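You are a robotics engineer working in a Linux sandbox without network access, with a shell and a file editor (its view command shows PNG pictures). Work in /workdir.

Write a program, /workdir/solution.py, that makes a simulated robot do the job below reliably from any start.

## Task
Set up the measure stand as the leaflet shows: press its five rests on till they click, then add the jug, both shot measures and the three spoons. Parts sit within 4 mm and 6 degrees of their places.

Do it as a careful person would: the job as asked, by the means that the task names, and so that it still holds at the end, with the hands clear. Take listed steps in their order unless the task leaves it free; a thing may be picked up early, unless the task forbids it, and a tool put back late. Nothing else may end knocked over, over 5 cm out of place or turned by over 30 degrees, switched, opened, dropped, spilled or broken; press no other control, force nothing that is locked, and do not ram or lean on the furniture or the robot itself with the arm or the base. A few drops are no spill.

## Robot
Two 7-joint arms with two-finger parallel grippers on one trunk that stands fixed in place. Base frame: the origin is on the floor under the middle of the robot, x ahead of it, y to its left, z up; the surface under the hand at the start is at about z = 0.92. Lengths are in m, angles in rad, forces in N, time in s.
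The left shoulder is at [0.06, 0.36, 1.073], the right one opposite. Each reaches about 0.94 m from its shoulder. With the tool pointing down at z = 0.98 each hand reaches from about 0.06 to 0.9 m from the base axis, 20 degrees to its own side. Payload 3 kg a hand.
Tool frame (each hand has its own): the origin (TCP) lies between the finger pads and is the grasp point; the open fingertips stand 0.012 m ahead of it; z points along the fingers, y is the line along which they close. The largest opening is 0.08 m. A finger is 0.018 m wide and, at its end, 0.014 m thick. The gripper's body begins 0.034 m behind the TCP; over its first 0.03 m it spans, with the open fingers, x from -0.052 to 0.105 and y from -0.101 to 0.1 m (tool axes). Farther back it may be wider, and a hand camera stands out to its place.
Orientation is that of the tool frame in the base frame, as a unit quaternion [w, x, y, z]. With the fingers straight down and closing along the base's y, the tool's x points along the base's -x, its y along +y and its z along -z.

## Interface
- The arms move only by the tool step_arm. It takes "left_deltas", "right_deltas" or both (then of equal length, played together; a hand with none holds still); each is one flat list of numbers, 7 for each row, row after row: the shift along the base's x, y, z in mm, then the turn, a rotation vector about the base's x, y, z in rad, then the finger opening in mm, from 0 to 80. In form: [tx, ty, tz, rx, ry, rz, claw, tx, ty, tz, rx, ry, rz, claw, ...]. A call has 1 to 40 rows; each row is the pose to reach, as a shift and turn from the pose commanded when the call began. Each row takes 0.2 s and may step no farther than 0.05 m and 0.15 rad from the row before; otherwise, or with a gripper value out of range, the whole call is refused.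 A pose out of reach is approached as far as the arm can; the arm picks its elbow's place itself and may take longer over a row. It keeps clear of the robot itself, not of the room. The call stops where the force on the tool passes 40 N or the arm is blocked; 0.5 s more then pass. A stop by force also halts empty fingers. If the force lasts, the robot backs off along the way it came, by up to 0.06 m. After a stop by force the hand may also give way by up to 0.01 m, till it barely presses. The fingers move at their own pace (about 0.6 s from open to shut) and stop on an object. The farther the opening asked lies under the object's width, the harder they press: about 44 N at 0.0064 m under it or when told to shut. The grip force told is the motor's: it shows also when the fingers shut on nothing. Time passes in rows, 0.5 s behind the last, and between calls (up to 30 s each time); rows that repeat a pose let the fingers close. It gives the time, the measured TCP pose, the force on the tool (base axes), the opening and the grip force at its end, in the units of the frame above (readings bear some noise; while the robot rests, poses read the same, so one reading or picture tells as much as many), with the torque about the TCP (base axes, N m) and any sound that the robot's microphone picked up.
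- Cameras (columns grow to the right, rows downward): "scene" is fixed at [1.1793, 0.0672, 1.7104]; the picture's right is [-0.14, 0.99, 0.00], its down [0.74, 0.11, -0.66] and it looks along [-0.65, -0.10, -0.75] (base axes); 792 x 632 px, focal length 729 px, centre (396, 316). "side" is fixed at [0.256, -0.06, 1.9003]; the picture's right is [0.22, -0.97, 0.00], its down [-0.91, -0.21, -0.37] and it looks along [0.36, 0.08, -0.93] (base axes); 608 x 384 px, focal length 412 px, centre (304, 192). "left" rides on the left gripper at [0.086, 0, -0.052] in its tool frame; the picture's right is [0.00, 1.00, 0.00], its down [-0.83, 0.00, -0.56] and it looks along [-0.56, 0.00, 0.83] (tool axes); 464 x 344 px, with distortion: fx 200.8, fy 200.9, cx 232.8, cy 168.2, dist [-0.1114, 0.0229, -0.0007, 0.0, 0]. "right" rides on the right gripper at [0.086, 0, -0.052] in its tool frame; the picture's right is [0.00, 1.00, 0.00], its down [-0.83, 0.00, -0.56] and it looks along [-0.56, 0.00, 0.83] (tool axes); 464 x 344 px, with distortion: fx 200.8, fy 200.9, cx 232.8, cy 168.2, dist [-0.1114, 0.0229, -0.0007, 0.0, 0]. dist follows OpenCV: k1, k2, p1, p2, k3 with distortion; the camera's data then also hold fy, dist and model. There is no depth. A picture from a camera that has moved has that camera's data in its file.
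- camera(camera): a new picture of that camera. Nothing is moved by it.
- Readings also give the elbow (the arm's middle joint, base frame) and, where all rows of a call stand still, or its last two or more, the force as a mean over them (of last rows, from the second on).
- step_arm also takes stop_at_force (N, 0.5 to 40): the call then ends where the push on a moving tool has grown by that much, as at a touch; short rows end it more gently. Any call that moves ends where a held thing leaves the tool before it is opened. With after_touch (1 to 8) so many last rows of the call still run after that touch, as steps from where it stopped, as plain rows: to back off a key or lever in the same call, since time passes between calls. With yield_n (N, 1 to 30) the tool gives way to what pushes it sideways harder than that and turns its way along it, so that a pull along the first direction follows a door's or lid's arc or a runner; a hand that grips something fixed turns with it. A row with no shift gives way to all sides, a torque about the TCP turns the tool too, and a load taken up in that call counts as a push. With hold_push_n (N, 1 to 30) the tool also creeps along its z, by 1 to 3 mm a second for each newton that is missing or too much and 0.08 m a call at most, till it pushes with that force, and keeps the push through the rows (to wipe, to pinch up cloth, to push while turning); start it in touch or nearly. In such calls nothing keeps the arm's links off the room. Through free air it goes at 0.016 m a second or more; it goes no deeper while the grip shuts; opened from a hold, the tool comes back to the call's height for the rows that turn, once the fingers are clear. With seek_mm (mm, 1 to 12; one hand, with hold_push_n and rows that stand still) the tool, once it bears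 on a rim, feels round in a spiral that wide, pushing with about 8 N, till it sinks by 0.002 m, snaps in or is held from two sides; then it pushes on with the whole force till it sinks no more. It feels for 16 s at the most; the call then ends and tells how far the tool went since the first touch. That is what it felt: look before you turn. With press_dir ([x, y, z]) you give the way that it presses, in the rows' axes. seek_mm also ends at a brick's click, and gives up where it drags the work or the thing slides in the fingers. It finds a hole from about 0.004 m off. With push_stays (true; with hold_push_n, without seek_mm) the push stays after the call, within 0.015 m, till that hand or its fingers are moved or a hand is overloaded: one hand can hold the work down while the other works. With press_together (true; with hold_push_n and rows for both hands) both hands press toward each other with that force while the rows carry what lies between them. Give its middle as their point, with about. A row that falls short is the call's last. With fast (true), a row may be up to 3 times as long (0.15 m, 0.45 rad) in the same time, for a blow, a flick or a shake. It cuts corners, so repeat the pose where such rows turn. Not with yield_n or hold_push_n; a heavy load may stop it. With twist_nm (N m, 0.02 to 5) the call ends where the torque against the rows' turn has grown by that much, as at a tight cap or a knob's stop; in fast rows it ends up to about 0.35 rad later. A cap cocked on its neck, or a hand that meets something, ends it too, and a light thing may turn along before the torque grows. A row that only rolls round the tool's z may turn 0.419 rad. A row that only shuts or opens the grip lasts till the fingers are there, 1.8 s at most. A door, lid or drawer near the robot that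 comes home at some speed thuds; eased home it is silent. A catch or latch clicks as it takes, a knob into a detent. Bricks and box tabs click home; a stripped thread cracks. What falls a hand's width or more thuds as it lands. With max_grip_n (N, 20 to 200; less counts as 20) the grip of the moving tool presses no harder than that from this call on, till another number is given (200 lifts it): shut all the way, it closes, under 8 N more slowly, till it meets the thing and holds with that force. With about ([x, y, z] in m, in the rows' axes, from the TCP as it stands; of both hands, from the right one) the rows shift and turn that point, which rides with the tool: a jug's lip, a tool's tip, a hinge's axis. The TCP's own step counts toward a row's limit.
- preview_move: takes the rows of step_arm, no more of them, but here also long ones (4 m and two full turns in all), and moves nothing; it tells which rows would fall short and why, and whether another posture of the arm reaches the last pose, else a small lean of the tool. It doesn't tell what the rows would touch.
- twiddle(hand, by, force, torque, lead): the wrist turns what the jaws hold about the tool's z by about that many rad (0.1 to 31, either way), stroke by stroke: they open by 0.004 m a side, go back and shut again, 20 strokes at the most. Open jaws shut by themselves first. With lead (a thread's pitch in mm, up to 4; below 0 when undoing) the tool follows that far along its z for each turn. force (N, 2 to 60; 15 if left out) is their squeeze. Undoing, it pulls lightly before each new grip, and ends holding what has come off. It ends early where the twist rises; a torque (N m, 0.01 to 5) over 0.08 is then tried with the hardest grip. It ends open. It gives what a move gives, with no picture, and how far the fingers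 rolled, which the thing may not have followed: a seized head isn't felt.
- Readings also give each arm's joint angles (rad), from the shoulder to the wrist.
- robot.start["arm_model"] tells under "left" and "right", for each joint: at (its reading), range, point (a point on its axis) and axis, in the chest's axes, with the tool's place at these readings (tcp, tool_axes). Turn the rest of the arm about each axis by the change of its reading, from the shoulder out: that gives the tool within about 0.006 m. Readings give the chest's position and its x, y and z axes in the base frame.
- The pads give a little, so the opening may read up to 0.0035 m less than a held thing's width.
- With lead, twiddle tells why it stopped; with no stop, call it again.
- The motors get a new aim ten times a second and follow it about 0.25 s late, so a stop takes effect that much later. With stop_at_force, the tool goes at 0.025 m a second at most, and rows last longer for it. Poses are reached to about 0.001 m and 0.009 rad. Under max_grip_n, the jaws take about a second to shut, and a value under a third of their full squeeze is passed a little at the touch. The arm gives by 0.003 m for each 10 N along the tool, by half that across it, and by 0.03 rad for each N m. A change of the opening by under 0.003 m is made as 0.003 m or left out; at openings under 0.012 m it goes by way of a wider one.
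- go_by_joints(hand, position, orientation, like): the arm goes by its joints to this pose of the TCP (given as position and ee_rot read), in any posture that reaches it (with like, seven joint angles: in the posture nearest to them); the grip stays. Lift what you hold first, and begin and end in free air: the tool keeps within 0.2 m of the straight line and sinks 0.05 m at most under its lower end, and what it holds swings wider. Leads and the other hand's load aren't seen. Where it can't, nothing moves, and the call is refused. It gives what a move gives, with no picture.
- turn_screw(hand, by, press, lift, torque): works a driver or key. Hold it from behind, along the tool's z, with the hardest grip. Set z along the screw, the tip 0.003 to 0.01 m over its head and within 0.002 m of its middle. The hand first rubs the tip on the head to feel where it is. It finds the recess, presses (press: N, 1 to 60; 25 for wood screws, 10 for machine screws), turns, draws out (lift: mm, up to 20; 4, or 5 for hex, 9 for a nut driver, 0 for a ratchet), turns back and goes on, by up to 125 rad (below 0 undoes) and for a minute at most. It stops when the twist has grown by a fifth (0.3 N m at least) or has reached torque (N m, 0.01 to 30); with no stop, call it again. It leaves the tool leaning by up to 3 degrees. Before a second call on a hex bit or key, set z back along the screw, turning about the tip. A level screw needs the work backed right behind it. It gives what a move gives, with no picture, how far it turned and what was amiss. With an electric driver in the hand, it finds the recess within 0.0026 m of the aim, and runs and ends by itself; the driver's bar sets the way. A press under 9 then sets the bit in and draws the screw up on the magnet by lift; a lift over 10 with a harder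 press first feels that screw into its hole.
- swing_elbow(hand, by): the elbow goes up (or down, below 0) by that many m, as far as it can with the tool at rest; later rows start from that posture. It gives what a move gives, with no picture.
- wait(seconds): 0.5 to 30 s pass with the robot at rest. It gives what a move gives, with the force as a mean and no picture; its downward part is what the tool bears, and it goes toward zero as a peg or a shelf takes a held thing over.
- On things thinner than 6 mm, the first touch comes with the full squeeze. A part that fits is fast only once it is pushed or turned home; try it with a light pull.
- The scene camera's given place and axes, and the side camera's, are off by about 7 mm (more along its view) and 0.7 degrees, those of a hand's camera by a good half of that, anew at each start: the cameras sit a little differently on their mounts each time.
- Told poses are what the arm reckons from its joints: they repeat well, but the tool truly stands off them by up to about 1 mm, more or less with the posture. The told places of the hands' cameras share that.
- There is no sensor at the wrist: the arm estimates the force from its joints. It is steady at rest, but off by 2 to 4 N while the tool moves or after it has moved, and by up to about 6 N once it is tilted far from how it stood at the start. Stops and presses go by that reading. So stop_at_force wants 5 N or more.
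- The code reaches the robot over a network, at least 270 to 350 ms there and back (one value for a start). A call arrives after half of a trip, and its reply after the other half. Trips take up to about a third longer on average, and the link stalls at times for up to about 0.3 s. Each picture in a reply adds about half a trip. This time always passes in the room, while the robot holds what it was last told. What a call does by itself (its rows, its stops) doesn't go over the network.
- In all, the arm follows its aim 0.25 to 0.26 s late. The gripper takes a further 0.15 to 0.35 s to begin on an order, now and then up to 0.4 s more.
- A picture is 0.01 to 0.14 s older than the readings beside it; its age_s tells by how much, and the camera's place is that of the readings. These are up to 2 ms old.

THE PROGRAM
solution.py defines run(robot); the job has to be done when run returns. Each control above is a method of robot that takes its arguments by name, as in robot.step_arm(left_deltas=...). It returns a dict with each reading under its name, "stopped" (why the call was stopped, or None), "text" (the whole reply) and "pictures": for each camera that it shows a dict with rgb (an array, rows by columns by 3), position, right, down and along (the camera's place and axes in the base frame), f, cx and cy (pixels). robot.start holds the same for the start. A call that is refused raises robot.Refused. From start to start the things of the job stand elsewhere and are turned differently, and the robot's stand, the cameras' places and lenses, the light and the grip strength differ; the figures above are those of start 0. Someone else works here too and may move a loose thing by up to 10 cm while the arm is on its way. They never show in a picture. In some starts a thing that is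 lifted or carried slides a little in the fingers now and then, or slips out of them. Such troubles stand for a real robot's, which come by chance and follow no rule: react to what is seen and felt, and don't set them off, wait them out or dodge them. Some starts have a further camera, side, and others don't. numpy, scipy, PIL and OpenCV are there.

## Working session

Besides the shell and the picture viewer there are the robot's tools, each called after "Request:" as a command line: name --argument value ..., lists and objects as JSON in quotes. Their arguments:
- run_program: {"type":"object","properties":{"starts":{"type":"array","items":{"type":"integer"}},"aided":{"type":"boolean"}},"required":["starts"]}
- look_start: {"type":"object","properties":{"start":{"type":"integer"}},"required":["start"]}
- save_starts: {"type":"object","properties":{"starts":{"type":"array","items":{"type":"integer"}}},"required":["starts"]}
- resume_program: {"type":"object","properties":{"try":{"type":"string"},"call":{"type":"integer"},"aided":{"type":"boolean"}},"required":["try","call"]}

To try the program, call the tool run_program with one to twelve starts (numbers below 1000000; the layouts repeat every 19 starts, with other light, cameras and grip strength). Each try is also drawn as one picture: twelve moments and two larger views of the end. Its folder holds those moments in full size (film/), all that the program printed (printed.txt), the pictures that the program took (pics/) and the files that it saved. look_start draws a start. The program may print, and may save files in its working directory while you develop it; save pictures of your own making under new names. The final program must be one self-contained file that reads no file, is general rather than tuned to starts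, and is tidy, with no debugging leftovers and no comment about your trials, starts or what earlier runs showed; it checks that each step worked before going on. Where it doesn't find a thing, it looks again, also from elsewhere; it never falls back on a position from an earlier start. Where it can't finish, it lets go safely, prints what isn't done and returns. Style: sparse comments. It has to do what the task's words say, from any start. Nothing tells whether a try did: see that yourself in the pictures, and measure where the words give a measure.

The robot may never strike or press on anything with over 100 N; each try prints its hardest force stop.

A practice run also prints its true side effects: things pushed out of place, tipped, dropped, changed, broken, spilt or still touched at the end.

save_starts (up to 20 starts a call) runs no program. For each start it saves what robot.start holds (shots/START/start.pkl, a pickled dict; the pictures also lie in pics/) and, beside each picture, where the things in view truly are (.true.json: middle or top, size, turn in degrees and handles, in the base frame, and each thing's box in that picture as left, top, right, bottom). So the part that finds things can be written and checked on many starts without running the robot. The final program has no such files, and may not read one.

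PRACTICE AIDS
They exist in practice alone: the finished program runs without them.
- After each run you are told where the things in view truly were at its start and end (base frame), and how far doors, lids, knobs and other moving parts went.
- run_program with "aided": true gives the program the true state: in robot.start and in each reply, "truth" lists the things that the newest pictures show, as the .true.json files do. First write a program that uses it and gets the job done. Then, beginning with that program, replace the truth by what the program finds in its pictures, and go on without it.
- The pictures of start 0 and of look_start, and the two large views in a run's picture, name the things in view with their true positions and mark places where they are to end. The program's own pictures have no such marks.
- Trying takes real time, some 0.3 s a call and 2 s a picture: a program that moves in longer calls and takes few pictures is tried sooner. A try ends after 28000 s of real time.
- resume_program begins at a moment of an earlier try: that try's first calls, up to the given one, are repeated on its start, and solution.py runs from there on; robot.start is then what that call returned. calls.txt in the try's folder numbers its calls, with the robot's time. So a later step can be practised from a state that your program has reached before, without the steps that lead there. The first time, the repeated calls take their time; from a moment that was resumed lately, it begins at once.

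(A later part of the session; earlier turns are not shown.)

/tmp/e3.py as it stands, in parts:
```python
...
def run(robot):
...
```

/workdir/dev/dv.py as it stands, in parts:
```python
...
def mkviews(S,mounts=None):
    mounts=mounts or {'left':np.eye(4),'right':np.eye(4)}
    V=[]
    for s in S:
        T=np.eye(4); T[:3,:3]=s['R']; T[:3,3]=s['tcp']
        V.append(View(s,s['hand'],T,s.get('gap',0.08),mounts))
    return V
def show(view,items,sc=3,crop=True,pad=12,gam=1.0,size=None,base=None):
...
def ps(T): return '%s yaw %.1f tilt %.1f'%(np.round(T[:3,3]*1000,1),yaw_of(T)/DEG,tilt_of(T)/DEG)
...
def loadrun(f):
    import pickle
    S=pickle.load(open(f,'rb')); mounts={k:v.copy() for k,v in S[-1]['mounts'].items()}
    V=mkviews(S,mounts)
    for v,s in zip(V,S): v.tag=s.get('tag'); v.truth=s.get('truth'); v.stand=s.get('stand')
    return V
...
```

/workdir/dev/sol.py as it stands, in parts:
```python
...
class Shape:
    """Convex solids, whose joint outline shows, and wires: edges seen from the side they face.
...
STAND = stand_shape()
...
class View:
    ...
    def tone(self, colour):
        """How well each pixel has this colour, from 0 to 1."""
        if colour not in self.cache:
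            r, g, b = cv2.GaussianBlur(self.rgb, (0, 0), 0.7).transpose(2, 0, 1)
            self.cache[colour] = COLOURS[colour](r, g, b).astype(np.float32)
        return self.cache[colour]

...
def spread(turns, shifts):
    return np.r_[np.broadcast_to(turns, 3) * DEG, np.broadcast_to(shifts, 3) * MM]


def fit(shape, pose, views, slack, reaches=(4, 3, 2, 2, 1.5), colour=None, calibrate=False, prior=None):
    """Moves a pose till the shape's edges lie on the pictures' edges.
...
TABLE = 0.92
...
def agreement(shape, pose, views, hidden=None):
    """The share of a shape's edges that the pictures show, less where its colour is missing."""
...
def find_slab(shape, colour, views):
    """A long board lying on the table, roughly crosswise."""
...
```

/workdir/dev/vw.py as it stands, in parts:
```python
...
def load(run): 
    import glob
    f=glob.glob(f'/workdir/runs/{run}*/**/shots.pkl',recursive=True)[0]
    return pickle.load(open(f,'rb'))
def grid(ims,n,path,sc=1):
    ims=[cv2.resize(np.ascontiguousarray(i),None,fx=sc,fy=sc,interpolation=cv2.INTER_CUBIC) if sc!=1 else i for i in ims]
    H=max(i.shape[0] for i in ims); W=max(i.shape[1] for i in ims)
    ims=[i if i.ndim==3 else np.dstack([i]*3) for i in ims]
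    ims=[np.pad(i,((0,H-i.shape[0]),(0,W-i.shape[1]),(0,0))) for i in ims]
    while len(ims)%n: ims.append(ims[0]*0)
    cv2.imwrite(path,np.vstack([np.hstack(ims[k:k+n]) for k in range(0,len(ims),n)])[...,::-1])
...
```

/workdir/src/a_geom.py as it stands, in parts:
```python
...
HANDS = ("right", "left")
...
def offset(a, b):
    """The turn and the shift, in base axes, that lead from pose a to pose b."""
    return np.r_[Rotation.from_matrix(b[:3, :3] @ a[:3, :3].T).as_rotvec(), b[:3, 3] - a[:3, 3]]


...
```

View /workdir/v/a.png

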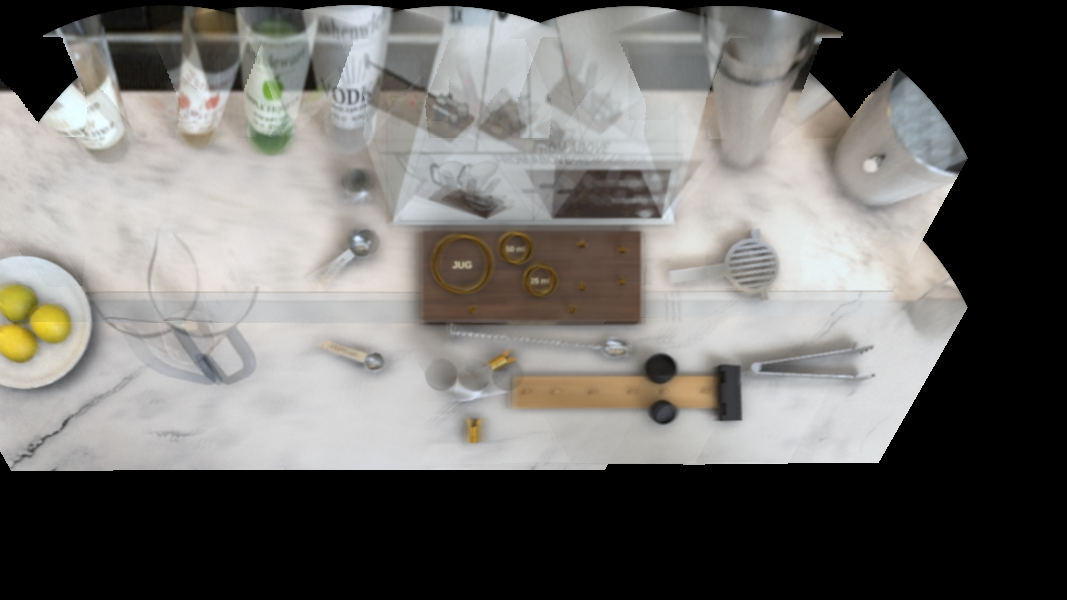

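Request:
run_program --starts '[19,20,21,24,25,27,30,31,34,36]' --aided true

```text
start 19: the program ran to its end; ended at 156 s after 121 calls; force stops 0; side effects: none; picture: runs/009_start19/film.png
truly, at the start (base frame, m): walnut measure stand middle [0.736, -0.148, 0.931], turned -90.0 degrees; measuring jug middle [0.591, 0.293, 0.974], turned 142.0 degrees; double shot measure middle [0.568, -0.073, 0.958], turned -113.0 degrees; single shot measure middle [0.815, 0.148, 0.933], turned 16.0 degrees; measuring tablespoon middle [0.7, 0.096, 0.925], turned -81.0 degrees; measuring teaspoon middle [0.592, 0.125, 0.923], turned -103.0 degrees; bar spoon middle [0.624, -0.171, 0.932], turned -90.0 degrees; brass fork rest middle [0.566, -0.15, 0.947], turned -93.0 degrees; brass fork rest middle [0.564, -0.195, 0.947], turned -93.0 degrees; large spoon cup middle [0.561, -0.25, 0.937], turned -93.0 degrees; small spoon cup middle [0.558, -0.31, 0.939], turned -93.0 degrees; notched handle rest middle [0.584, -0.377, 0.935], turned -3.0 degrees; narrow parts board middle [0.56, -0.285, 0.926], turned -93.0 degrees; vodka bottle cap middle [0.962, 0.125, 1.196], turned -82.0 degrees; ice tongs middle [0.608, -0.565, 0.931], turned -87.0 degrees; cocktail strainer middle [0.744, -0.439, 0.927], turned -82.0 degrees
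truly, at the end (base frame, m): walnut measure stand middle [0.736, -0.148, 0.931], turned -90.0 degrees; measuring jug middle [0.591, 0.293, 0.974], turned 142.0 degrees; double shot measure middle [0.568, -0.073, 0.958], turned -113.0 degrees; single shot measure middle [0.815, 0.148, 0.933], turned 16.0 degrees; measuring tablespoon middle [0.7, 0.096, 0.925], turned -81.0 degrees; measuring teaspoon middle [0.592, 0.125, 0.923], turned -103.0 degrees; bar spoon middle [0.624, -0.171, 0.932], turned -90.0 degrees; brass fork rest middle [0.566, -0.15, 0.947], turned -93.0 degrees; brass fork rest middle [0.564, -0.195, 0.947], turned -93.0 degrees; large spoon cup middle [0.561, -0.25, 0.937], turned -93.0 degrees; small spoon cup middle [0.558, -0.31, 0.939], turned -93.0 degrees; notched handle rest middle [0.584, -0.377, 0.935], turned -3.0 degrees; narrow parts board middle [0.56, -0.285, 0.926], turned -93.0 degrees; measure stand leaflet middle [0.912, -0.15, 1.053], turned -90.0 degrees; lemon half middle [0.635, 0.627, 0.932], turned 50.0 degrees; lemon half middle [0.665, 0.575, 0.932], turned -90.0 degrees
truly, parts that move: syrup pump slides from 0 (shut) to 20 (open) mm: -0 at the start, -0 to -0 on the way, -0 at the end
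stand [ 747.7 -158.4  920.1] yaw 0.6 tilt 0.0
left [ 740.1 -157.8  920.8] yaw -0.7 tilt 0.1 [ 4.6  3.  12.5 -6.5  1.4  4.6] [0.81, 0.33, 0.41, 0.48, 0.5, 0.47]
stand [ 739.6 -149.4  919.3] yaw 0.2 tilt 0.0
right [ 735.9 -147.2  918.4] yaw 0.1 tilt 0.0 [ 3.4  0.7  4.   1.1  2.2 -0.1] [0.7, 0.81, 0.76, 0.75, 0.68, 0.74]
{'stopped': None, 'text': 'right hand would fall short: row 4 (row 4: the arm is stretched; short by 0.234 m and 0.506 rad; no clear posture reaches the last pose from here)', 'right hand would fall short': 'row 4 (row 4: the arm is stretched; short by 0.234 m and 0.506 rad; no clear posture reaches the last pose from here)', 'pictures': {}}

start 20: the program ran to its end; ended at 165 s after 121 calls; force stops 0; side effects: none; picture: runs/009_start20/film.png
truly, at the start (base frame, m): walnut measure stand middle [0.636, 0.002, 0.931], turned -90.0 degrees; measuring jug middle [0.56, 0.514, 0.974], turned 148.0 degrees; double shot measure middle [0.462, 0.092, 0.958], turned -78.0 degrees; single shot measure middle [0.688, 0.351, 0.933], turned 21.0 degrees; measuring tablespoon middle [0.572, 0.266, 0.925], turned -89.0 degrees; measuring teaspoon middle [0.485, 0.222, 0.923], turned -114.0 degrees; bar spoon middle [0.541, -0.037, 0.932], turned -88.0 degrees; brass fork rest middle [0.421, 0.03, 0.928], turned -174.0 degrees; brass fork rest middle [0.47, -0.004, 0.936], turned -179.0 degrees; large spoon cup middle [0.444, -0.065, 0.937], turned -65.0 degrees; small spoon cup middle [0.438, -0.18, 0.939], turned 40.0 degrees; notched handle rest middle [0.485, -0.288, 0.933], turned -82.0 degrees; narrow parts board middle [0.462, -0.125, 0.926], turned -90.0 degrees; cocktail strainer middle [0.644, -0.289, 0.927], turned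 -82.0 degrees; apple liqueur bottle cap middle [0.856, 0.395, 1.161], turned -94.0 degrees; vodka bottle cap middle [0.862, 0.275, 1.196], turned -82.0 degrees
truly, at the end (base frame, m): walnut measure stand middle [0.636, 0.002, 0.931], turned -90.0 degrees; measuring jug middle [0.617, 0.48, 0.974], turned 147.0 degrees; double shot measure middle [0.462, 0.092, 0.958], turned -78.0 degrees; single shot measure middle [0.688, 0.351, 0.933], turned 21.0 degrees; measuring tablespoon middle [0.572, 0.266, 0.925], turned -89.0 degrees; measuring teaspoon middle [0.485, 0.222, 0.923], turned -114.0 degrees; bar spoon middle [0.541, -0.037, 0.932], turned -88.0 degrees; brass fork rest middle [0.421, 0.03, 0.928], turned -174.0 degrees; brass fork rest middle [0.47, -0.004, 0.936], turned -179.0 degrees; large spoon cup middle [0.444, -0.065, 0.937], turned -65.0 degrees; small spoon cup middle [0.438, -0.18, 0.939], turned 40.0 degrees; notched handle rest middle [0.485, -0.288, 0.933], turned -82.0 degrees; narrow parts board middle [0.462, -0.125, 0.926], turned -90.0 degrees; measure stand leaflet middle [0.812, 0.0, 1.053], turned -90.0 degrees; cocktail strainer middle [0.644, -0.289, 0.927], turned -82.0 degrees; lemon half middle [0.565, 0.725, 0.932], turned -90.0 degrees
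truly, parts that move: syrup pump slides from 0 (shut) to 20 (open) mm: -0 at the start, -0 to -0 on the way, -0 at the end
stand [645.3   4.7 918.9] yaw 1.1 tilt 0.0
left [635.5   2.9 919.4] yaw 0.0 tilt 0.0 [ 5.2 -4.9  0.9  0.2 -2.2 -3.9] [0.86, 0.81, 0.79, 0.79, 0.73, 0.78]
stand [642.6   6.2 919.8] yaw 0.4 tilt 0.0
right [637.5   1.6 919. ] yaw 0.1 tilt 0.0 [ 4.5  5.9  6.5 -4.1  0.1 -6.3] [0.79, 0.77, 0.71, 0.8, 0.66, 0.72]
{'stopped': None, 'text': 'right hand would fall short: row 4 (row 4: the arm is stretched; short by 0.234 m and 0.506 rad; no clear posture reaches the last pose from here)', 'right hand would fall short': 'row 4 (row 4: the arm is stretched; short by 0.234 m and 0.506 rad; no clear posture reaches the last pose from here)', 'pictures': {}}

start 21: the program ran to its end; ended at 176 s after 121 calls; force stops 0; side effects: none; picture: runs/009_start21/film.png
truly, at the start (base frame, m): walnut measure stand middle [0.736, 0.002, 0.931], turned -90.0 degrees; measuring jug middle [0.649, 0.493, 0.974], turned -26.0 degrees; double shot measure middle [0.578, 0.123, 0.958], turned -85.0 degrees; single shot measure middle [0.709, 0.356, 0.933], turned 103.0 degrees; measuring tablespoon middle [0.673, 0.244, 0.925], turned -93.0 degrees; measuring teaspoon middle [0.598, 0.232, 0.923], turned -94.0 degrees; bar spoon middle [0.638, -0.01, 0.932], turned -93.0 degrees; brass fork rest middle [0.57, 0.056, 0.928], turned -110.0 degrees; brass fork rest middle [0.562, -0.035, 0.947], turned -90.0 degrees; large spoon cup middle [0.562, -0.09, 0.937], turned -90.0 degrees; small spoon cup middle [0.531, -0.147, 0.937], turned -79.0 degrees; notched handle rest middle [0.578, -0.227, 0.935], turned 26.0 degrees; narrow parts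 board middle [0.562, -0.125, 0.926], turned -90.0 degrees; ice tongs middle [0.608, -0.415, 0.931], turned -87.0 degrees; cocktail strainer middle [0.744, -0.289, 0.927], turned -82.0 degrees; shaker lid middle [0.935, -0.315, 1.07], turned -90.0 degrees
truly, at the end (base frame, m): walnut measure stand middle [0.736, 0.002, 0.931], turned -90.0 degrees; measuring jug middle [0.649, 0.493, 0.974], turned -26.0 degrees; double shot measure middle [0.578, 0.123, 0.958], turned -85.0 degrees; single shot measure middle [0.709, 0.356, 0.933], turned 103.0 degrees; measuring tablespoon middle [0.673, 0.244, 0.925], turned -93.0 degrees; measuring teaspoon middle [0.598, 0.232, 0.923], turned -94.0 degrees; bar spoon middle [0.638, -0.01, 0.932], turned -93.0 degrees; brass fork rest middle [0.57, 0.056, 0.928], turned -110.0 degrees; brass fork rest middle [0.562, -0.035, 0.947], turned -90.0 degrees; large spoon cup middle [0.562, -0.09, 0.937], turned -90.0 degrees; small spoon cup middle [0.531, -0.147, 0.937], turned -79.0 degrees; notched handle rest middle [0.578, -0.227, 0.935], turned 26.0 degrees; narrow parts board middle [0.562, -0.125, 0.926], turned -90.0 degrees; measure stand leaflet middle [0.912, 0.0, 1.053], turned -90.0 degrees; cocktail strainer middle [0.744, -0.289, 0.927], turned -82.0 degrees; ice tongs middle [0.608, -0.415, 0.931], turned -87.0 degrees
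truly, parts that move: syrup pump slides from 0 (shut) to 20 (open) mm: -0 at the start, -0 to -0 on the way, -0 at the end
stand [736.5   3.8 919.7] yaw 0.3 tilt 0.0
left [735.9   2.6 919.7] yaw 0.2 tilt 0.0 [-2.   1.8 -2.3 -2.6  1.6  4.5] [0.8, 0.83, 0.83, 0.83, 0.79, 0.8]
stand [745.4  -1.7 919.3] yaw -0.3 tilt 0.0
right [737.1   2.4 919.2] yaw 0.2 tilt 0.0 [ 7.2  4.9 -3.3  2.4 -0.1  0.5] [0.78, 0.82, 0.74, 0.8, 0.69, 0.74]
{'stopped': None, 'text': 'right hand would fall short: row 4 (row 4: the arm is stretched; short by 0.234 m and 0.506 rad; no clear posture reaches the last pose from here)', 'right hand would fall short': 'row 4 (row 4: the arm is stretched; short by 0.234 m and 0.506 rad; no clear posture reaches the last pose from here)', 'pictures': {}}

start 24: the program ran to its end; ended at 177 s after 121 calls; force stops 0; side effects: none; picture: runs/009_start24/film.png
truly, at the start (base frame, m): walnut measure stand middle [0.636, 0.002, 0.931], turned -90.0 degrees; measuring jug middle [0.548, 0.472, 0.974], turned 176.0 degrees; double shot measure middle [0.456, 0.124, 0.958], turned -116.0 degrees; single shot measure middle [0.77, 0.313, 0.933], turned 115.0 degrees; measuring tablespoon middle [0.636, 0.261, 0.925], turned -101.0 degrees; measuring teaspoon middle [0.481, 0.26, 0.923], turned -92.0 degrees; bar spoon middle [0.543, -0.028, 0.932], turned -89.0 degrees; brass fork rest middle [0.462, 0.01, 0.947], turned -90.0 degrees; brass fork rest middle [0.498, -0.194, 0.928], turned -2.0 degrees; large spoon cup middle [0.441, -0.076, 0.937], turned -73.0 degrees; small spoon cup middle [0.462, -0.15, 0.939], turned -90.0 degrees; notched handle rest middle [0.425, -0.262, 0.932], turned -174.0 degrees; vodka bottle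 cap middle [0.862, 0.275, 1.196], turned -82.0 degrees; apple liqueur bottle cap middle [0.856, 0.395, 1.161], turned -94.0 degrees; vodka bottle middle [0.862, 0.275, 1.061], turned -82.0 degrees; narrow parts board middle [0.462, -0.125, 0.926], turned -90.0 degrees
truly, at the end (base frame, m): walnut measure stand middle [0.636, 0.002, 0.931], turned -90.0 degrees; measuring jug middle [0.548, 0.472, 0.974], turned 176.0 degrees; double shot measure middle [0.456, 0.124, 0.958], turned -116.0 degrees; single shot measure middle [0.77, 0.313, 0.933], turned 115.0 degrees; measuring tablespoon middle [0.636, 0.261, 0.925], turned -101.0 degrees; measuring teaspoon middle [0.481, 0.26, 0.923], turned -92.0 degrees; bar spoon middle [0.543, -0.028, 0.932], turned -89.0 degrees; brass fork rest middle [0.462, 0.01, 0.947], turned -90.0 degrees; brass fork rest middle [0.498, -0.194, 0.928], turned -2.0 degrees; large spoon cup middle [0.441, -0.076, 0.937], turned -73.0 degrees; small spoon cup middle [0.462, -0.15, 0.939], turned -90.0 degrees; notched handle rest middle [0.425, -0.262, 0.932], turned -174.0 degrees; narrow parts board middle [0.462, -0.125, 0.926], turned -90.0 degrees; measure stand leaflet middle [0.812, 0.0, 1.053], turned -90.0 degrees; lemon half middle [0.565, 0.726, 0.932], turned -90.0 degrees; cocktail strainer middle [0.644, -0.288, 0.927], turned -82.0 degrees
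truly, parts that move: syrup pump slides from 0 (shut) to 20 (open) mm: -0 at the start, -0 to -0 on the way, -0 at the end
stand [646.    4.4 920. ] yaw 1.0 tilt 0.0
left [636.9   2.  920.2] yaw 0.1 tilt 0.0 [ 5.  -0.7  3.1  4.9 -0.7 -8.9] [0.81, 0.85, 0.81, 0.78, 0.73, 0.8]
stand [638.9   5.8 919.8] yaw 0.0 tilt 0.0
right [635.1   2.  919. ] yaw 0.1 tilt 0.0 [ 1.2  6.3  1.9 -3.   1.4 -6.4] [0.87, 0.83, 0.75, 0.83, 0.72, 0.8]
{'stopped': None, 'text': 'right hand would fall short: row 4 (row 4: the arm is stretched; short by 0.232 m and 0.489 rad; no clear posture reaches the last pose from here)', 'right hand would fall short': 'row 4 (row 4: the arm is stretched; short by 0.232 m and 0.489 rad; no clear posture reaches the last pose from here)', 'pictures': {}}

start 25: the program ran to its end; ended at 166 s after 121 calls; force stops 0; side effects: none; picture: runs/009_start25/film.png
truly, at the start (base frame, m): walnut measure stand middle [0.736, 0.052, 0.931], turned -90.0 degrees; measuring jug middle [0.589, 0.472, 0.974], turned 145.0 degrees; double shot measure middle [0.574, 0.13, 0.958], turned -102.0 degrees; single shot measure middle [0.741, 0.47, 0.933], turned 14.0 degrees; measuring tablespoon middle [0.76, 0.282, 0.925], turned -70.0 degrees; measuring teaspoon middle [0.607, 0.32, 0.923], turned -77.0 degrees; bar spoon middle [0.64, 0.039, 0.932], turned -95.0 degrees; brass fork rest middle [0.558, 0.067, 0.947], turned -90.0 degrees; brass fork rest middle [0.532, 0.015, 0.936], turned 141.0 degrees; large spoon cup middle [0.558, -0.033, 0.937], turned -90.0 degrees; small spoon cup middle [0.559, -0.093, 0.939], turned -90.0 degrees; notched handle rest middle [0.559, -0.173, 0.945], turned 0.0 degrees; narrow parts board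 middle [0.559, -0.068, 0.926], turned -90.0 degrees; ice tongs middle [0.608, -0.365, 0.931], turned -87.0 degrees; cocktail strainer middle [0.744, -0.239, 0.927], turned -82.0 degrees
truly, at the end (base frame, m): walnut measure stand middle [0.736, 0.052, 0.931], turned -90.0 degrees; measuring jug middle [0.589, 0.472, 0.974], turned 145.0 degrees; double shot measure middle [0.574, 0.13, 0.958], turned -102.0 degrees; single shot measure middle [0.741, 0.47, 0.933], turned 14.0 degrees; measuring tablespoon middle [0.76, 0.282, 0.925], turned -70.0 degrees; measuring teaspoon middle [0.607, 0.32, 0.923], turned -77.0 degrees; bar spoon middle [0.64, 0.039, 0.932], turned -95.0 degrees; brass fork rest middle [0.558, 0.067, 0.947], turned -90.0 degrees; brass fork rest middle [0.532, 0.015, 0.936], turned 141.0 degrees; large spoon cup middle [0.558, -0.033, 0.937], turned -90.0 degrees; small spoon cup middle [0.559, -0.093, 0.939], turned -90.0 degrees; notched handle rest middle [0.559, -0.173, 0.945], turned 0.0 degrees; narrow parts board middle [0.559, -0.068, 0.926], turned -90.0 degrees; cocktail strainer middle [0.744, -0.239, 0.927], turned -82.0 degrees; measure stand leaflet middle [0.912, 0.05, 1.053], turned -90.0 degrees
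truly, parts that move: syrup pump slides from 0 (shut) to 20 (open) mm: -0 at the start, -0 to -0 on the way, -0 at the end
stand [746.8  53.9 920. ] yaw -0.3 tilt 0.0
left [738.1  53.2 920.3] yaw -0.0 tilt 0.0 [ 6.9  4.1 -5.7 -2.1 -1.8  6.1] [0.78, 0.47, 0.75, 0.4, 0.69, 0.64]
stand [735.9  50.3 919.3] yaw -0.0 tilt 0.0
right [736.7  51.4 919.4] yaw 0.3 tilt 0.0 [ 0.8 -1.4 -1.8  2.6  5.2  4. ] [0.76, 0.8, 0.78, 0.81, 0.73, 0.75]
{'stopped': None, 'text': 'right hand would fall short: row 4 (row 4: the arm is stretched; short by 0.235 m and 0.506 rad; no clear posture reaches the last pose from here)', 'right hand would fall short': 'row 4 (row 4: the arm is stretched; short by 0.235 m and 0.506 rad; no clear posture reaches the last pose from here)', 'pictures': {}}

start 27: the program ran to its end; ended at 168 s after 121 calls; force stops 0; side effects: none; picture: runs/009_start27/film.png
truly, at the start (base frame, m): walnut measure stand middle [0.736, 0.052, 0.931], turned -90.0 degrees; measuring jug middle [0.761, 0.441, 0.974], turned -47.0 degrees; double shot measure middle [0.569, 0.133, 0.958], turned -95.0 degrees; single shot measure middle [0.565, 0.417, 0.933], turned 15.0 degrees; measuring tablespoon middle [0.683, 0.276, 0.925], turned -86.0 degrees; measuring teaspoon middle [0.608, 0.328, 0.923], turned -92.0 degrees; bar spoon middle [0.639, 0.032, 0.932], turned -93.0 degrees; brass fork rest middle [0.52, -0.229, 0.928], turned 154.0 degrees; brass fork rest middle [0.562, 0.015, 0.947], turned -90.0 degrees; large spoon cup middle [0.562, -0.04, 0.937], turned -90.0 degrees; small spoon cup middle [0.562, -0.1, 0.939], turned -90.0 degrees; notched handle rest middle [0.591, -0.173, 0.934], turned 0.0 degrees; narrow parts board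 middle [0.562, -0.075, 0.926], turned -90.0 degrees; ice tongs middle [0.608, -0.365, 0.931], turned -87.0 degrees; cocktail strainer middle [0.744, -0.239, 0.927], turned -82.0 degrees; shaker lid middle [0.935, -0.265, 1.07], turned -90.0 degrees
truly, at the end (base frame, m): walnut measure stand middle [0.736, 0.052, 0.931], turned -90.0 degrees; measuring jug middle [0.761, 0.441, 0.974], turned -47.0 degrees; double shot measure middle [0.569, 0.133, 0.958], turned -95.0 degrees; single shot measure middle [0.565, 0.417, 0.933], turned 15.0 degrees; measuring tablespoon middle [0.683, 0.276, 0.925], turned -86.0 degrees; measuring teaspoon middle [0.608, 0.328, 0.923], turned -92.0 degrees; bar spoon middle [0.639, 0.032, 0.932], turned -93.0 degrees; brass fork rest middle [0.52, -0.229, 0.928], turned 154.0 degrees; brass fork rest middle [0.562, 0.015, 0.947], turned -90.0 degrees; large spoon cup middle [0.562, -0.04, 0.937], turned -90.0 degrees; small spoon cup middle [0.562, -0.1, 0.939], turned -90.0 degrees; notched handle rest middle [0.591, -0.173, 0.934], turned 0.0 degrees; narrow parts board middle [0.562, -0.075, 0.926], turned -90.0 degrees; cocktail strainer middle [0.744, -0.239, 0.927], turned -82.0 degrees; measure stand leaflet middle [0.912, 0.05, 1.053], turned -90.0 degrees
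truly, parts that move: syrup pump slides from 0 (shut) to 20 (open) mm: -0 at the start, -0 to -0 on the way, -0 at the end
stand [737.7  52.6 919.2] yaw 0.7 tilt 0.0
left [736.6  52.  920.2] yaw 0.1 tilt 0.0 [ 1.5 -3.9  3.   1.   3.5  0.9] [0.73, 0.79, 0.71, 0.79, 0.67, 0.75]
stand [744.9  54.7 920.3] yaw -0.3 tilt 0.0
right [735.5  53.2 919.5] yaw 0.2 tilt 0.0 [ 0.2 -4.3 -4.7  1.3 -4.7 -0.3] [0.8, 0.83, 0.77, 0.84, 0.75, 0.76]
{'stopped': None, 'text': 'right hand would fall short: row 4 (row 4: the arm is stretched; short by 0.232 m and 0.489 rad; no clear posture reaches the last pose from here)', 'right hand would fall short': 'row 4 (row 4: the arm is stretched; short by 0.232 m and 0.489 rad; no clear posture reaches the last pose from here)', 'pictures': {}}

start 30: the program ran to its end; ended at 171 s after 121 calls; force stops 0; side effects: none; picture: runs/009_start30/film.png
truly, at the start (base frame, m): walnut measure stand middle [0.736, -0.098, 0.931], turned -90.0 degrees; measuring jug middle [0.76, 0.426, 0.974], turned -18.0 degrees; double shot measure middle [0.566, 0.004, 0.958], turned -101.0 degrees; single shot measure middle [0.835, 0.251, 0.933], turned 31.0 degrees; measuring tablespoon middle [0.759, 0.129, 0.925], turned -74.0 degrees; measuring teaspoon middle [0.676, 0.176, 0.923], turned -95.0 degrees; bar spoon middle [0.635, -0.095, 0.932], turned -95.0 degrees; brass fork rest middle [0.53, -0.302, 0.928], turned 135.0 degrees; brass fork rest middle [0.529, -0.126, 0.928], turned -170.0 degrees; large spoon cup middle [0.566, -0.192, 0.937], turned -90.0 degrees; small spoon cup middle [0.566, -0.252, 0.939], turned -90.0 degrees; notched handle rest middle [0.567, -0.332, 0.945], turned 0.0 degrees; narrow parts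 board middle [0.566, -0.227, 0.926], turned -90.0 degrees; cocktail strainer middle [0.744, -0.389, 0.927], turned -82.0 degrees; shaker lid middle [0.935, -0.415, 1.07], turned -90.0 degrees; ice tongs middle [0.608, -0.515, 0.931], turned -87.0 degrees
truly, at the end (base frame, m): walnut measure stand middle [0.736, -0.098, 0.931], turned -90.0 degrees; measuring jug middle [0.76, 0.426, 0.974], turned -18.0 degrees; double shot measure middle [0.566, 0.004, 0.958], turned -101.0 degrees; single shot measure middle [0.835, 0.251, 0.933], turned 31.0 degrees; measuring tablespoon middle [0.759, 0.129, 0.925], turned -74.0 degrees; measuring teaspoon middle [0.676, 0.176, 0.923], turned -95.0 degrees; bar spoon middle [0.635, -0.095, 0.932], turned -95.0 degrees; brass fork rest middle [0.53, -0.302, 0.928], turned 135.0 degrees; brass fork rest middle [0.529, -0.126, 0.928], turned -170.0 degrees; large spoon cup middle [0.566, -0.192, 0.937], turned -90.0 degrees; small spoon cup middle [0.566, -0.252, 0.939], turned -90.0 degrees; notched handle rest middle [0.567, -0.332, 0.945], turned 0.0 degrees; narrow parts board middle [0.566, -0.227, 0.926], turned -90.0 degrees; measure stand leaflet middle [0.912, -0.1, 1.053], turned -90.0 degrees; lemon half middle [0.635, 0.677, 0.932], turned 50.0 degrees; lemon half middle [0.665, 0.625, 0.932], turned -90.0 degrees
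truly, parts that move: syrup pump slides from 0 (shut) to 20 (open) mm: -0 at the start, -0 to -0 on the way, -0 at the end
stand [ 746.5 -106.7  919.6] yaw 1.5 tilt 0.0
left [736.5 -98.1 919.8] yaw -0.1 tilt 0.0 [-2.7  1.6  4.4  6.6 -2.6  2. ] [0.73, 0.78, 0.75, 0.75, 0.68, 0.75]
stand [ 739.4 -104.1  919.2] yaw -0.5 tilt 0.0
right [737.1 -98.9 920.2] yaw 0.2 tilt 0.0 [-0.9  2.9 -5.   3.6  1.1 -1.7] [0.81, 0.82, 0.79, 0.82, 0.75, 0.79]
{'stopped': None, 'text': 'right hand would fall short: row 4 (row 4: the arm is stretched; short by 0.234 m and 0.506 rad; no clear posture reaches the last pose from here)', 'right hand would fall short': 'row 4 (row 4: the arm is stretched; short by 0.234 m and 0.506 rad; no clear posture reaches the last pose from here)', 'pictures': {}}

start 31: the program ran to its end; ended at 167 s after 121 calls; force stops 0; side effects: none; picture: runs/009_start31/film.png
truly, at the start (base frame, m): walnut measure stand middle [0.686, -0.048, 0.931], turned -90.0 degrees; measuring jug middle [0.668, 0.35, 0.974], turned 113.0 degrees; double shot measure middle [0.516, 0.024, 0.958], turned -93.0 degrees; single shot measure middle [0.712, 0.208, 0.933], turned -167.0 degrees; measuring tablespoon middle [0.647, 0.178, 0.925], turned -87.0 degrees; measuring teaspoon middle [0.516, 0.162, 0.923], turned -47.0 degrees; bar spoon middle [0.584, -0.076, 0.932], turned -89.0 degrees; brass fork rest middle [0.509, -0.042, 0.947], turned -92.0 degrees; brass fork rest middle [0.535, -0.312, 0.928], turned -11.0 degrees; large spoon cup middle [0.505, -0.142, 0.937], turned -92.0 degrees; small spoon cup middle [0.503, -0.201, 0.939], turned -92.0 degrees; notched handle rest middle [0.501, -0.281, 0.945], turned -2.0 degrees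; narrow parts board middle [0.504, -0.176, 0.926], turned -92.0 degrees; ice tongs middle [0.558, -0.465, 0.931], turned -87.0 degrees; cocktail strainer middle [0.694, -0.339, 0.927], turned -82.0 degrees; vodka bottle cap middle [0.912, 0.225, 1.196], turned -82.0 degrees
truly, at the end (base frame, m): walnut measure stand middle [0.686, -0.048, 0.931], turned -90.0 degrees; measuring jug middle [0.668, 0.35, 0.974], turned 113.0 degrees; double shot measure middle [0.516, 0.024, 0.958], turned -93.0 degrees; single shot measure middle [0.712, 0.208, 0.933], turned -167.0 degrees; measuring tablespoon middle [0.647, 0.178, 0.925], turned -87.0 degrees; measuring teaspoon middle [0.516, 0.162, 0.923], turned -47.0 degrees; bar spoon middle [0.584, -0.076, 0.932], turned -89.0 degrees; brass fork rest middle [0.509, -0.042, 0.947], turned -92.0 degrees; brass fork rest middle [0.535, -0.312, 0.928], turned -11.0 degrees; large spoon cup middle [0.505, -0.142, 0.937], turned -92.0 degrees; small spoon cup middle [0.503, -0.201, 0.939], turned -92.0 degrees; notched handle rest middle [0.501, -0.281, 0.945], turned -2.0 degrees; narrow parts board middle [0.504, -0.176, 0.926], turned -92.0 degrees; measure stand leaflet middle [0.862, -0.05, 1.053], turned -90.0 degrees; cocktail strainer middle [0.694, -0.339, 0.927], turned -82.0 degrees; lemon half middle [0.615, 0.675, 0.932], turned -90.0 degrees
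truly, parts that move: syrup pump slides from 0 (shut) to 20 (open) mm: -0 at the start, -0 to -0 on the way, -0 at the end
stand [687.8 -49.3 919.2] yaw 1.3 tilt 0.0
left [687.6 -47.4 919.1] yaw 0.1 tilt 0.0 [-0.1  2.6 -1.5  2.4  3.9  1.1] [0.76, 0.79, 0.69, 0.76, 0.63, 0.71]
stand [689.  -49.6 918.8] yaw -0.1 tilt 0.0
right [685.5 -48.1 919.2] yaw 0.1 tilt 0.0 [-0.   3.7  0.5  0.3 -0.7 -0.2] [0.81, 0.84, 0.79, 0.85, 0.73, 0.79]
{'stopped': None, 'text': 'right hand would fall short: row 4 (row 4: the arm is stretched; short by 0.236 m and 0.506 rad; no clear posture reaches the last pose from here)', 'right hand would fall short': 'row 4 (row 4: the arm is stretched; short by 0.236 m and 0.506 rad; no clear posture reaches the last pose from here)', 'pictures': {}}

start 34: the program ran to its end; ended at 179 s after 121 calls; force stops 0; side effects: none; picture: runs/009_start34/film.png
truly, at the start (base frame, m): walnut measure stand middle [0.686, -0.098, 0.931], turned -90.0 degrees; measuring jug middle [0.752, 0.289, 0.974], turned 3.0 degrees; double shot measure middle [0.505, 0.016, 0.958], turned -119.0 degrees; single shot measure middle [0.708, 0.17, 0.933], turned -127.0 degrees; measuring tablespoon middle [0.645, 0.137, 0.925], turned -91.0 degrees; measuring teaspoon middle [0.582, 0.165, 0.923], turned -85.0 degrees; bar spoon middle [0.593, -0.124, 0.932], turned -93.0 degrees; brass fork rest middle [0.512, -0.09, 0.947], turned -90.0 degrees; brass fork rest middle [0.512, -0.135, 0.947], turned -90.0 degrees; large spoon cup middle [0.498, -0.328, 0.937], turned -79.0 degrees; small spoon cup middle [0.512, -0.25, 0.939], turned -90.0 degrees; notched handle rest middle [0.481, -0.383, 0.933], turned -151.0 degrees; vodka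 bottle cap middle [0.912, 0.175, 1.196], turned -82.0 degrees; apple liqueur bottle cap middle [0.906, 0.295, 1.161], turned -94.0 degrees; vodka bottle middle [0.912, 0.175, 1.061], turned -82.0 degrees; narrow parts board middle [0.512, -0.225, 0.926], turned -90.0 degrees
truly, at the end (base frame, m): walnut measure stand middle [0.686, -0.098, 0.931], turned -90.0 degrees; measuring jug middle [0.752, 0.289, 0.974], turned 3.0 degrees; double shot measure middle [0.505, 0.016, 0.958], turned -119.0 degrees; single shot measure middle [0.708, 0.17, 0.933], turned -127.0 degrees; measuring tablespoon middle [0.645, 0.137, 0.925], turned -91.0 degrees; measuring teaspoon middle [0.582, 0.165, 0.923], turned -85.0 degrees; bar spoon middle [0.593, -0.124, 0.932], turned -93.0 degrees; brass fork rest middle [0.512, -0.09, 0.947], turned -90.0 degrees; brass fork rest middle [0.512, -0.135, 0.947], turned -90.0 degrees; large spoon cup middle [0.498, -0.328, 0.937], turned -79.0 degrees; small spoon cup middle [0.512, -0.25, 0.939], turned -90.0 degrees; notched handle rest middle [0.481, -0.383, 0.933], turned -151.0 degrees; narrow parts board middle [0.512, -0.225, 0.926], turned -90.0 degrees; lemon half middle [0.615, 0.625, 0.932], turned -90.0 degrees; side plate middle [0.615, 0.66, 0.93], turned -90.0 degrees; measure stand leaflet middle [0.862, -0.1, 1.053], turned -90.0 degrees
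truly, parts that move: syrup pump slides from 0 (shut) to 20 (open) mm: -0 at the start, -0 to -0 on the way, -0 at the end
stand [ 695.9 -104.9  920.3] yaw 1.0 tilt 0.0
left [686.4 -97.7 919.9] yaw 0.0 tilt 0.1 [ 5.8  5.7 -0.5  2.  -2.3  3. ] [0.79, 0.82, 0.79, 0.86, 0.73, 0.79]
stand [695.7 -94.2 918.9] yaw 0.3 tilt 0.0
right [686.4 -97.2 919.2] yaw 0.3 tilt 0.0 [ 0.9  1.6  3.1 -3.  -4.2 -2.4] [0.76, 0.77, 0.77, 0.79, 0.64, 0.71]
{'stopped': None, 'text': 'right hand would fall short: row 4 (row 4: the arm is stretched; short by 0.233 m and 0.506 rad; no clear posture reaches the last pose from here)', 'right hand would fall short': 'row 4 (row 4: the arm is stretched; short by 0.233 m and 0.506 rad; no clear posture reaches the last pose from here)', 'pictures': {}}

start 36: the program ran to its end; ended at 175 s after 121 calls; force stops 0; side effects: none; picture: runs/009_start36/film.png
truly, at the start (base frame, m): walnut measure stand middle [0.636, -0.098, 0.931], turned -90.0 degrees; measuring jug middle [0.478, 0.358, 0.974], turned 47.0 degrees; double shot measure middle [0.457, 0.001, 0.958], turned -93.0 degrees; single shot measure middle [0.67, 0.211, 0.933], turned -176.0 degrees; measuring tablespoon middle [0.603, 0.141, 0.925], turned -85.0 degrees; measuring teaspoon middle [0.447, 0.131, 0.923], turned -68.0 degrees; bar spoon middle [0.54, -0.111, 0.932], turned -95.0 degrees; brass fork rest middle [0.479, -0.058, 0.928], turned 61.0 degrees; brass fork rest middle [0.44, -0.118, 0.936], turned -122.0 degrees; large spoon cup middle [0.46, -0.193, 0.937], turned -90.0 degrees; small spoon cup middle [0.459, -0.253, 0.939], turned -90.0 degrees; notched handle rest middle [0.483, -0.322, 0.935], turned 55.0 degrees; apple liqueur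 bottle cap middle [0.856, 0.295, 1.161], turned -94.0 degrees; vodka bottle cap middle [0.862, 0.175, 1.196], turned -82.0 degrees; narrow parts board middle [0.46, -0.228, 0.926], turned -90.0 degrees; apple juice bottle cap middle [0.862, 0.405, 1.106], turned -76.0 degrees
truly, at the end (base frame, m): walnut measure stand middle [0.636, -0.098, 0.931], turned -90.0 degrees; measuring jug middle [0.478, 0.358, 0.974], turned 47.0 degrees; double shot measure middle [0.457, 0.001, 0.958], turned -93.0 degrees; single shot measure middle [0.67, 0.211, 0.933], turned -176.0 degrees; measuring tablespoon middle [0.603, 0.141, 0.925], turned -85.0 degrees; measuring teaspoon middle [0.447, 0.131, 0.923], turned -68.0 degrees; bar spoon middle [0.54, -0.111, 0.932], turned -95.0 degrees; brass fork rest middle [0.479, -0.058, 0.928], turned 61.0 degrees; brass fork rest middle [0.44, -0.118, 0.936], turned -122.0 degrees; large spoon cup middle [0.46, -0.193, 0.937], turned -90.0 degrees; small spoon cup middle [0.459, -0.253, 0.939], turned -90.0 degrees; notched handle rest middle [0.483, -0.322, 0.935], turned 55.0 degrees; narrow parts board middle [0.46, -0.228, 0.926], turned -90.0 degrees; lemon half middle [0.535, 0.677, 0.932], turned 50.0 degrees; lemon half middle [0.565, 0.625, 0.932], turned -90.0 degrees; side plate middle [0.565, 0.66, 0.93], turned -90.0 degrees
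stand [ 633.5 -100.   919.9] yaw 0.1 tilt 0.0
left [637.  -97.4 919.3] yaw 0.3 tilt 0.0 [-6.4  5.7 -2.5 -0.   1.6  3.6] [0.8, 0.85, 0.81, 0.8, 0.73, 0.79]
stand [ 635.3 -106.7  919.2] yaw 0.0 tilt 0.0
right [635.4 -97.6 919.6] yaw 0.1 tilt 0.0 [-8.9 10.9 -0.1  4.5 -0.7  2.4] [0.85, 0.85, 0.79, 0.83, 0.75, 0.78]
{'stopped': None, 'text': 'right hand would fall short: row 4 (row 4: the arm is stretched; short by 0.236 m and 0.489 rad; no clear posture reaches the last pose from here)', 'right hand would fall short': 'row 4 (row 4: the arm is stretched; short by 0.236 m and 0.489 rad; no clear posture reaches the last pose from here)', 'pictures': {}}
```

```bash
cd /workdir && export OMP_NUM_THREADS=1
cat > dev/t_cal.py <<'E'
import sys; sys.path.insert(0,'/workdir/dev')
from dv import *
import pickle,time
def cal(V):
    V[0].mounts[V[0].hand]=np.eye(4)
    S=find_slab(STAND,'walnut',V[:1])
    outline=Shape(STAND.solids)
    sl=spread((0.05,0.05,3),(10,10,0.7)); pr=S.copy(); pr[2,3]=TABLE
    S=fit(outline,S,V,sl,(24,20,16,12,8,6,4),'walnut',True,pr)
    S=fit(outline,S,V,sl,(4,3),'dark',True,pr)
    S=fit(STAND,S,V,sl,(4,3,2,2,1.5,1.5),'dark',True,pr)
    return S
if __name__=='__main__':
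  for f in sorted(_f for _f in __import__('glob').glob('runs/00[89]*/shots.pkl')):
    SS=pickle.load(open(f,'rb')); M={}
    for hand in HANDS:
        V=mkviews([s for s in SS if s['tag']=='calib' and s['hand']==hand]); t=time.time()
        S=cal(V); M[hand]=V[0].mounts[hand]
        print(f[5:16],hand[0],ps(S),np.round(offset(np.eye(4),M[hand])*1000,1),np.round([agreement(STAND,S,[v]) for v in V],2),round(time.time()-t,1))
        for s in SS:
            if s['tag']=='calib' and s['hand']==hand: s['stand']=S
    SS[-1]['mounts']=M; pickle.dump(SS,open(f,'wb'))
E
python3 dev/t_cal.py
```

```text
008_start23 r [736.9 -48.5 919.4] yaw -0.1 tilt 0.0 [-9.  -6.4  5.2  0.2  3.  -2.9] [0.71 0.83 0.71 0.79 0.65 0.75] 0.3
008_start23 l [735.9 -47.6 920.2] yaw 0.0 tilt 0.0 [-5.6  5.8  4.9 -0.   2.4 -1.1] [0.85 0.84 0.83 0.81 0.76 0.83] 0.2
008_start33 r [637.8  51.8 918.8] yaw 0.0 tilt 0.0 [-10.3   7.1  -4.7  -1.8  -0.2   0.8] [0.72 0.72 0.72 0.72 0.61 0.66] 0.3
008_start33 l [636.1  51.8 920. ] yaw 0.1 tilt 0.0 [-0.8  0.1  1.2 -2.3 -1.9 -0.5] [0.75 0.77 0.73 0.64 0.66 0.72] 0.3
009_start19 r [ 735.9 -147.4  919. ] yaw 0.1 tilt 0.0 [ 2.6  1.6  4.2  0.8  2.3 -0.9] [0.72 0.77 0.75 0.78 0.68 0.74] 0.2
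009_start19 l [ 734.7 -158.8  920.1] yaw 0.2 tilt 0.0 [ 17.6 -12.5   6.    1.8  -0.7  -3.5] [0.67 0.25 0.34 0.39 0.47 0.4 ] 0.3
009_start20 r [637.4   1.6 919.1] yaw 0.1 tilt 0.0 [ 3.8  5.9  6.7 -4.2  0.  -6.4] [0.79 0.78 0.7  0.81 0.65 0.72] 0.3
009_start20 l [635.6   3.  919.5] yaw 0.1 tilt 0.0 [ 3.2 -5.1  2.3  0.3 -2.7 -4.2] [0.87 0.81 0.82 0.75 0.73 0.77] 0.3
009_start21 r [737.1   2.4 919.4] yaw 0.1 tilt 0.0 [ 6.9  4.9 -2.8  2.4  0.1  0.1] [0.76 0.82 0.73 0.81 0.68 0.74] 0.2
009_start21 l [736.    2.6 919.9] yaw 0.2 tilt 0.0 [-2.5  1.5 -2.1 -2.5  1.5  4.3] [0.81 0.83 0.84 0.83 0.77 0.8 ] 0.2
009_start24 r [635.2   2.  919.1] yaw 0.1 tilt 0.0 [ 0.8  6.3  2.2 -3.1  1.4 -6.5] [0.87 0.83 0.75 0.83 0.71 0.81] 0.3
009_start24 l [636.8   2.  920.2] yaw 0.1 tilt 0.0 [ 4.6 -0.8  3.1  4.9 -0.8 -8.9] [0.8  0.85 0.8  0.78 0.73 0.8 ] 0.3
009_start25 r [736.6  51.4 919.5] yaw 0.2 tilt 0.0 [-0.2 -1.3 -1.5  2.6  5.   3.9] [0.76 0.82 0.77 0.81 0.72 0.75] 0.2
009_start25 l [736.8  53.  920.9] yaw 0.4 tilt 0.0 [ 5.6  1.6 -6.5 -1.8 -2.5  4.8] [0.76 0.77 0.76 0.73 0.66 0.69] 0.2
009_start27 r [735.5  53.2 919.9] yaw 0.2 tilt 0.0 [-0.8 -3.8 -4.5  1.2 -4.7 -0.7] [0.77 0.84 0.77 0.83 0.76 0.77] 0.2
009_start27 l [736.6  52.  920.2] yaw 0.1 tilt 0.0 [ 0.3 -4.2  4.   1.   3.2  0.9] [0.73 0.8  0.72 0.77 0.66 0.75] 0.2
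009_start30 r [737.  -98.9 920.3] yaw 0.1 tilt 0.0 [-1.5  3.  -4.8  3.5  1.  -1.8] [0.81 0.82 0.78 0.83 0.74 0.79] 0.2
009_start30 l [736.2 -97.8 920.1] yaw -0.1 tilt 0.0 [-3.5  1.7  5.1  6.8 -2.9  1.3] [0.72 0.79 0.76 0.79 0.67 0.75] 0.3
009_start31 r [685.5 -48.1 919.6] yaw 0.1 tilt 0.0 [-0.6  3.9  0.8  0.2 -0.6 -0.6] [0.8  0.84 0.79 0.85 0.73 0.79] 0.3
009_start31 l [687.6 -47.4 919.1] yaw 0.0 tilt 0.0 [-1.1  2.5 -0.7  2.4  3.6  1. ] [0.75 0.8  0.7  0.76 0.62 0.72] 0.3
009_start34 r [686.3 -97.2 919.3] yaw 0.3 tilt 0.0 [-0.6  1.9  3.7 -3.1 -4.4 -2.7] [0.73 0.78 0.75 0.81 0.64 0.71] 0.3
009_start34 l [686.5 -97.5 920.6] yaw 0.1 tilt 0.0 [ 4.7  6.6  0.1  1.9 -2.3  1.7] [0.78 0.77 0.81 0.82 0.69 0.73] 0.3
009_start36 r [635.4 -97.6 919.7] yaw 0.1 tilt 0.0 [-9.  10.9  0.   4.5 -0.7  2.3] [0.85 0.85 0.79 0.83 0.75 0.78] 0.3
009_start36 l [637.  -97.3 919.3] yaw 0.3 tilt 0.0 [-6.7  5.4 -2.3  0.1  1.5  3.6] [0.79 0.85 0.81 0.8  0.72 0.79] 0.3
```

```bash
cd /workdir && export OMP_NUM_THREADS=1 && python3 - <<'E'
import sys; sys.path.insert(0,'dev')
from dv import *
import pickle
SS=pickle.load(open('runs/009_start19/shots.pkl','rb'))
V=mkviews([s for s in SS if s['tag']=='calib' and s['hand']=='left'])
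S=find_slab(STAND,'walnut',V[:1]); outline=Shape(STAND.solids)
for v in V: print(ps(find_slab(STAND,'walnut',[v])))
grid([show(v,[(outline,S)],0.8,False) for v in V[:3]]+[show(v,[(outline,S)],0.8,False,base=v.tone('walnut')) for v in V[:3]],3,'v/a.png')
E
```

```text
[ 747.7 -158.4  920.1] yaw 0.6 tilt 0.0
[ 739.6 -145.8  922.1] yaw 0.6 tilt 0.0
[ 741.3 -145.2  920.9] yaw 0.7 tilt 0.0
[ 743.6 -144.8  919.9] yaw 1.2 tilt 0.0
[ 741.6 -145.7  919.9] yaw 1.2 tilt 0.0
[ 739.6 -154.6  920.8] yaw 1.1 tilt 0.0
```

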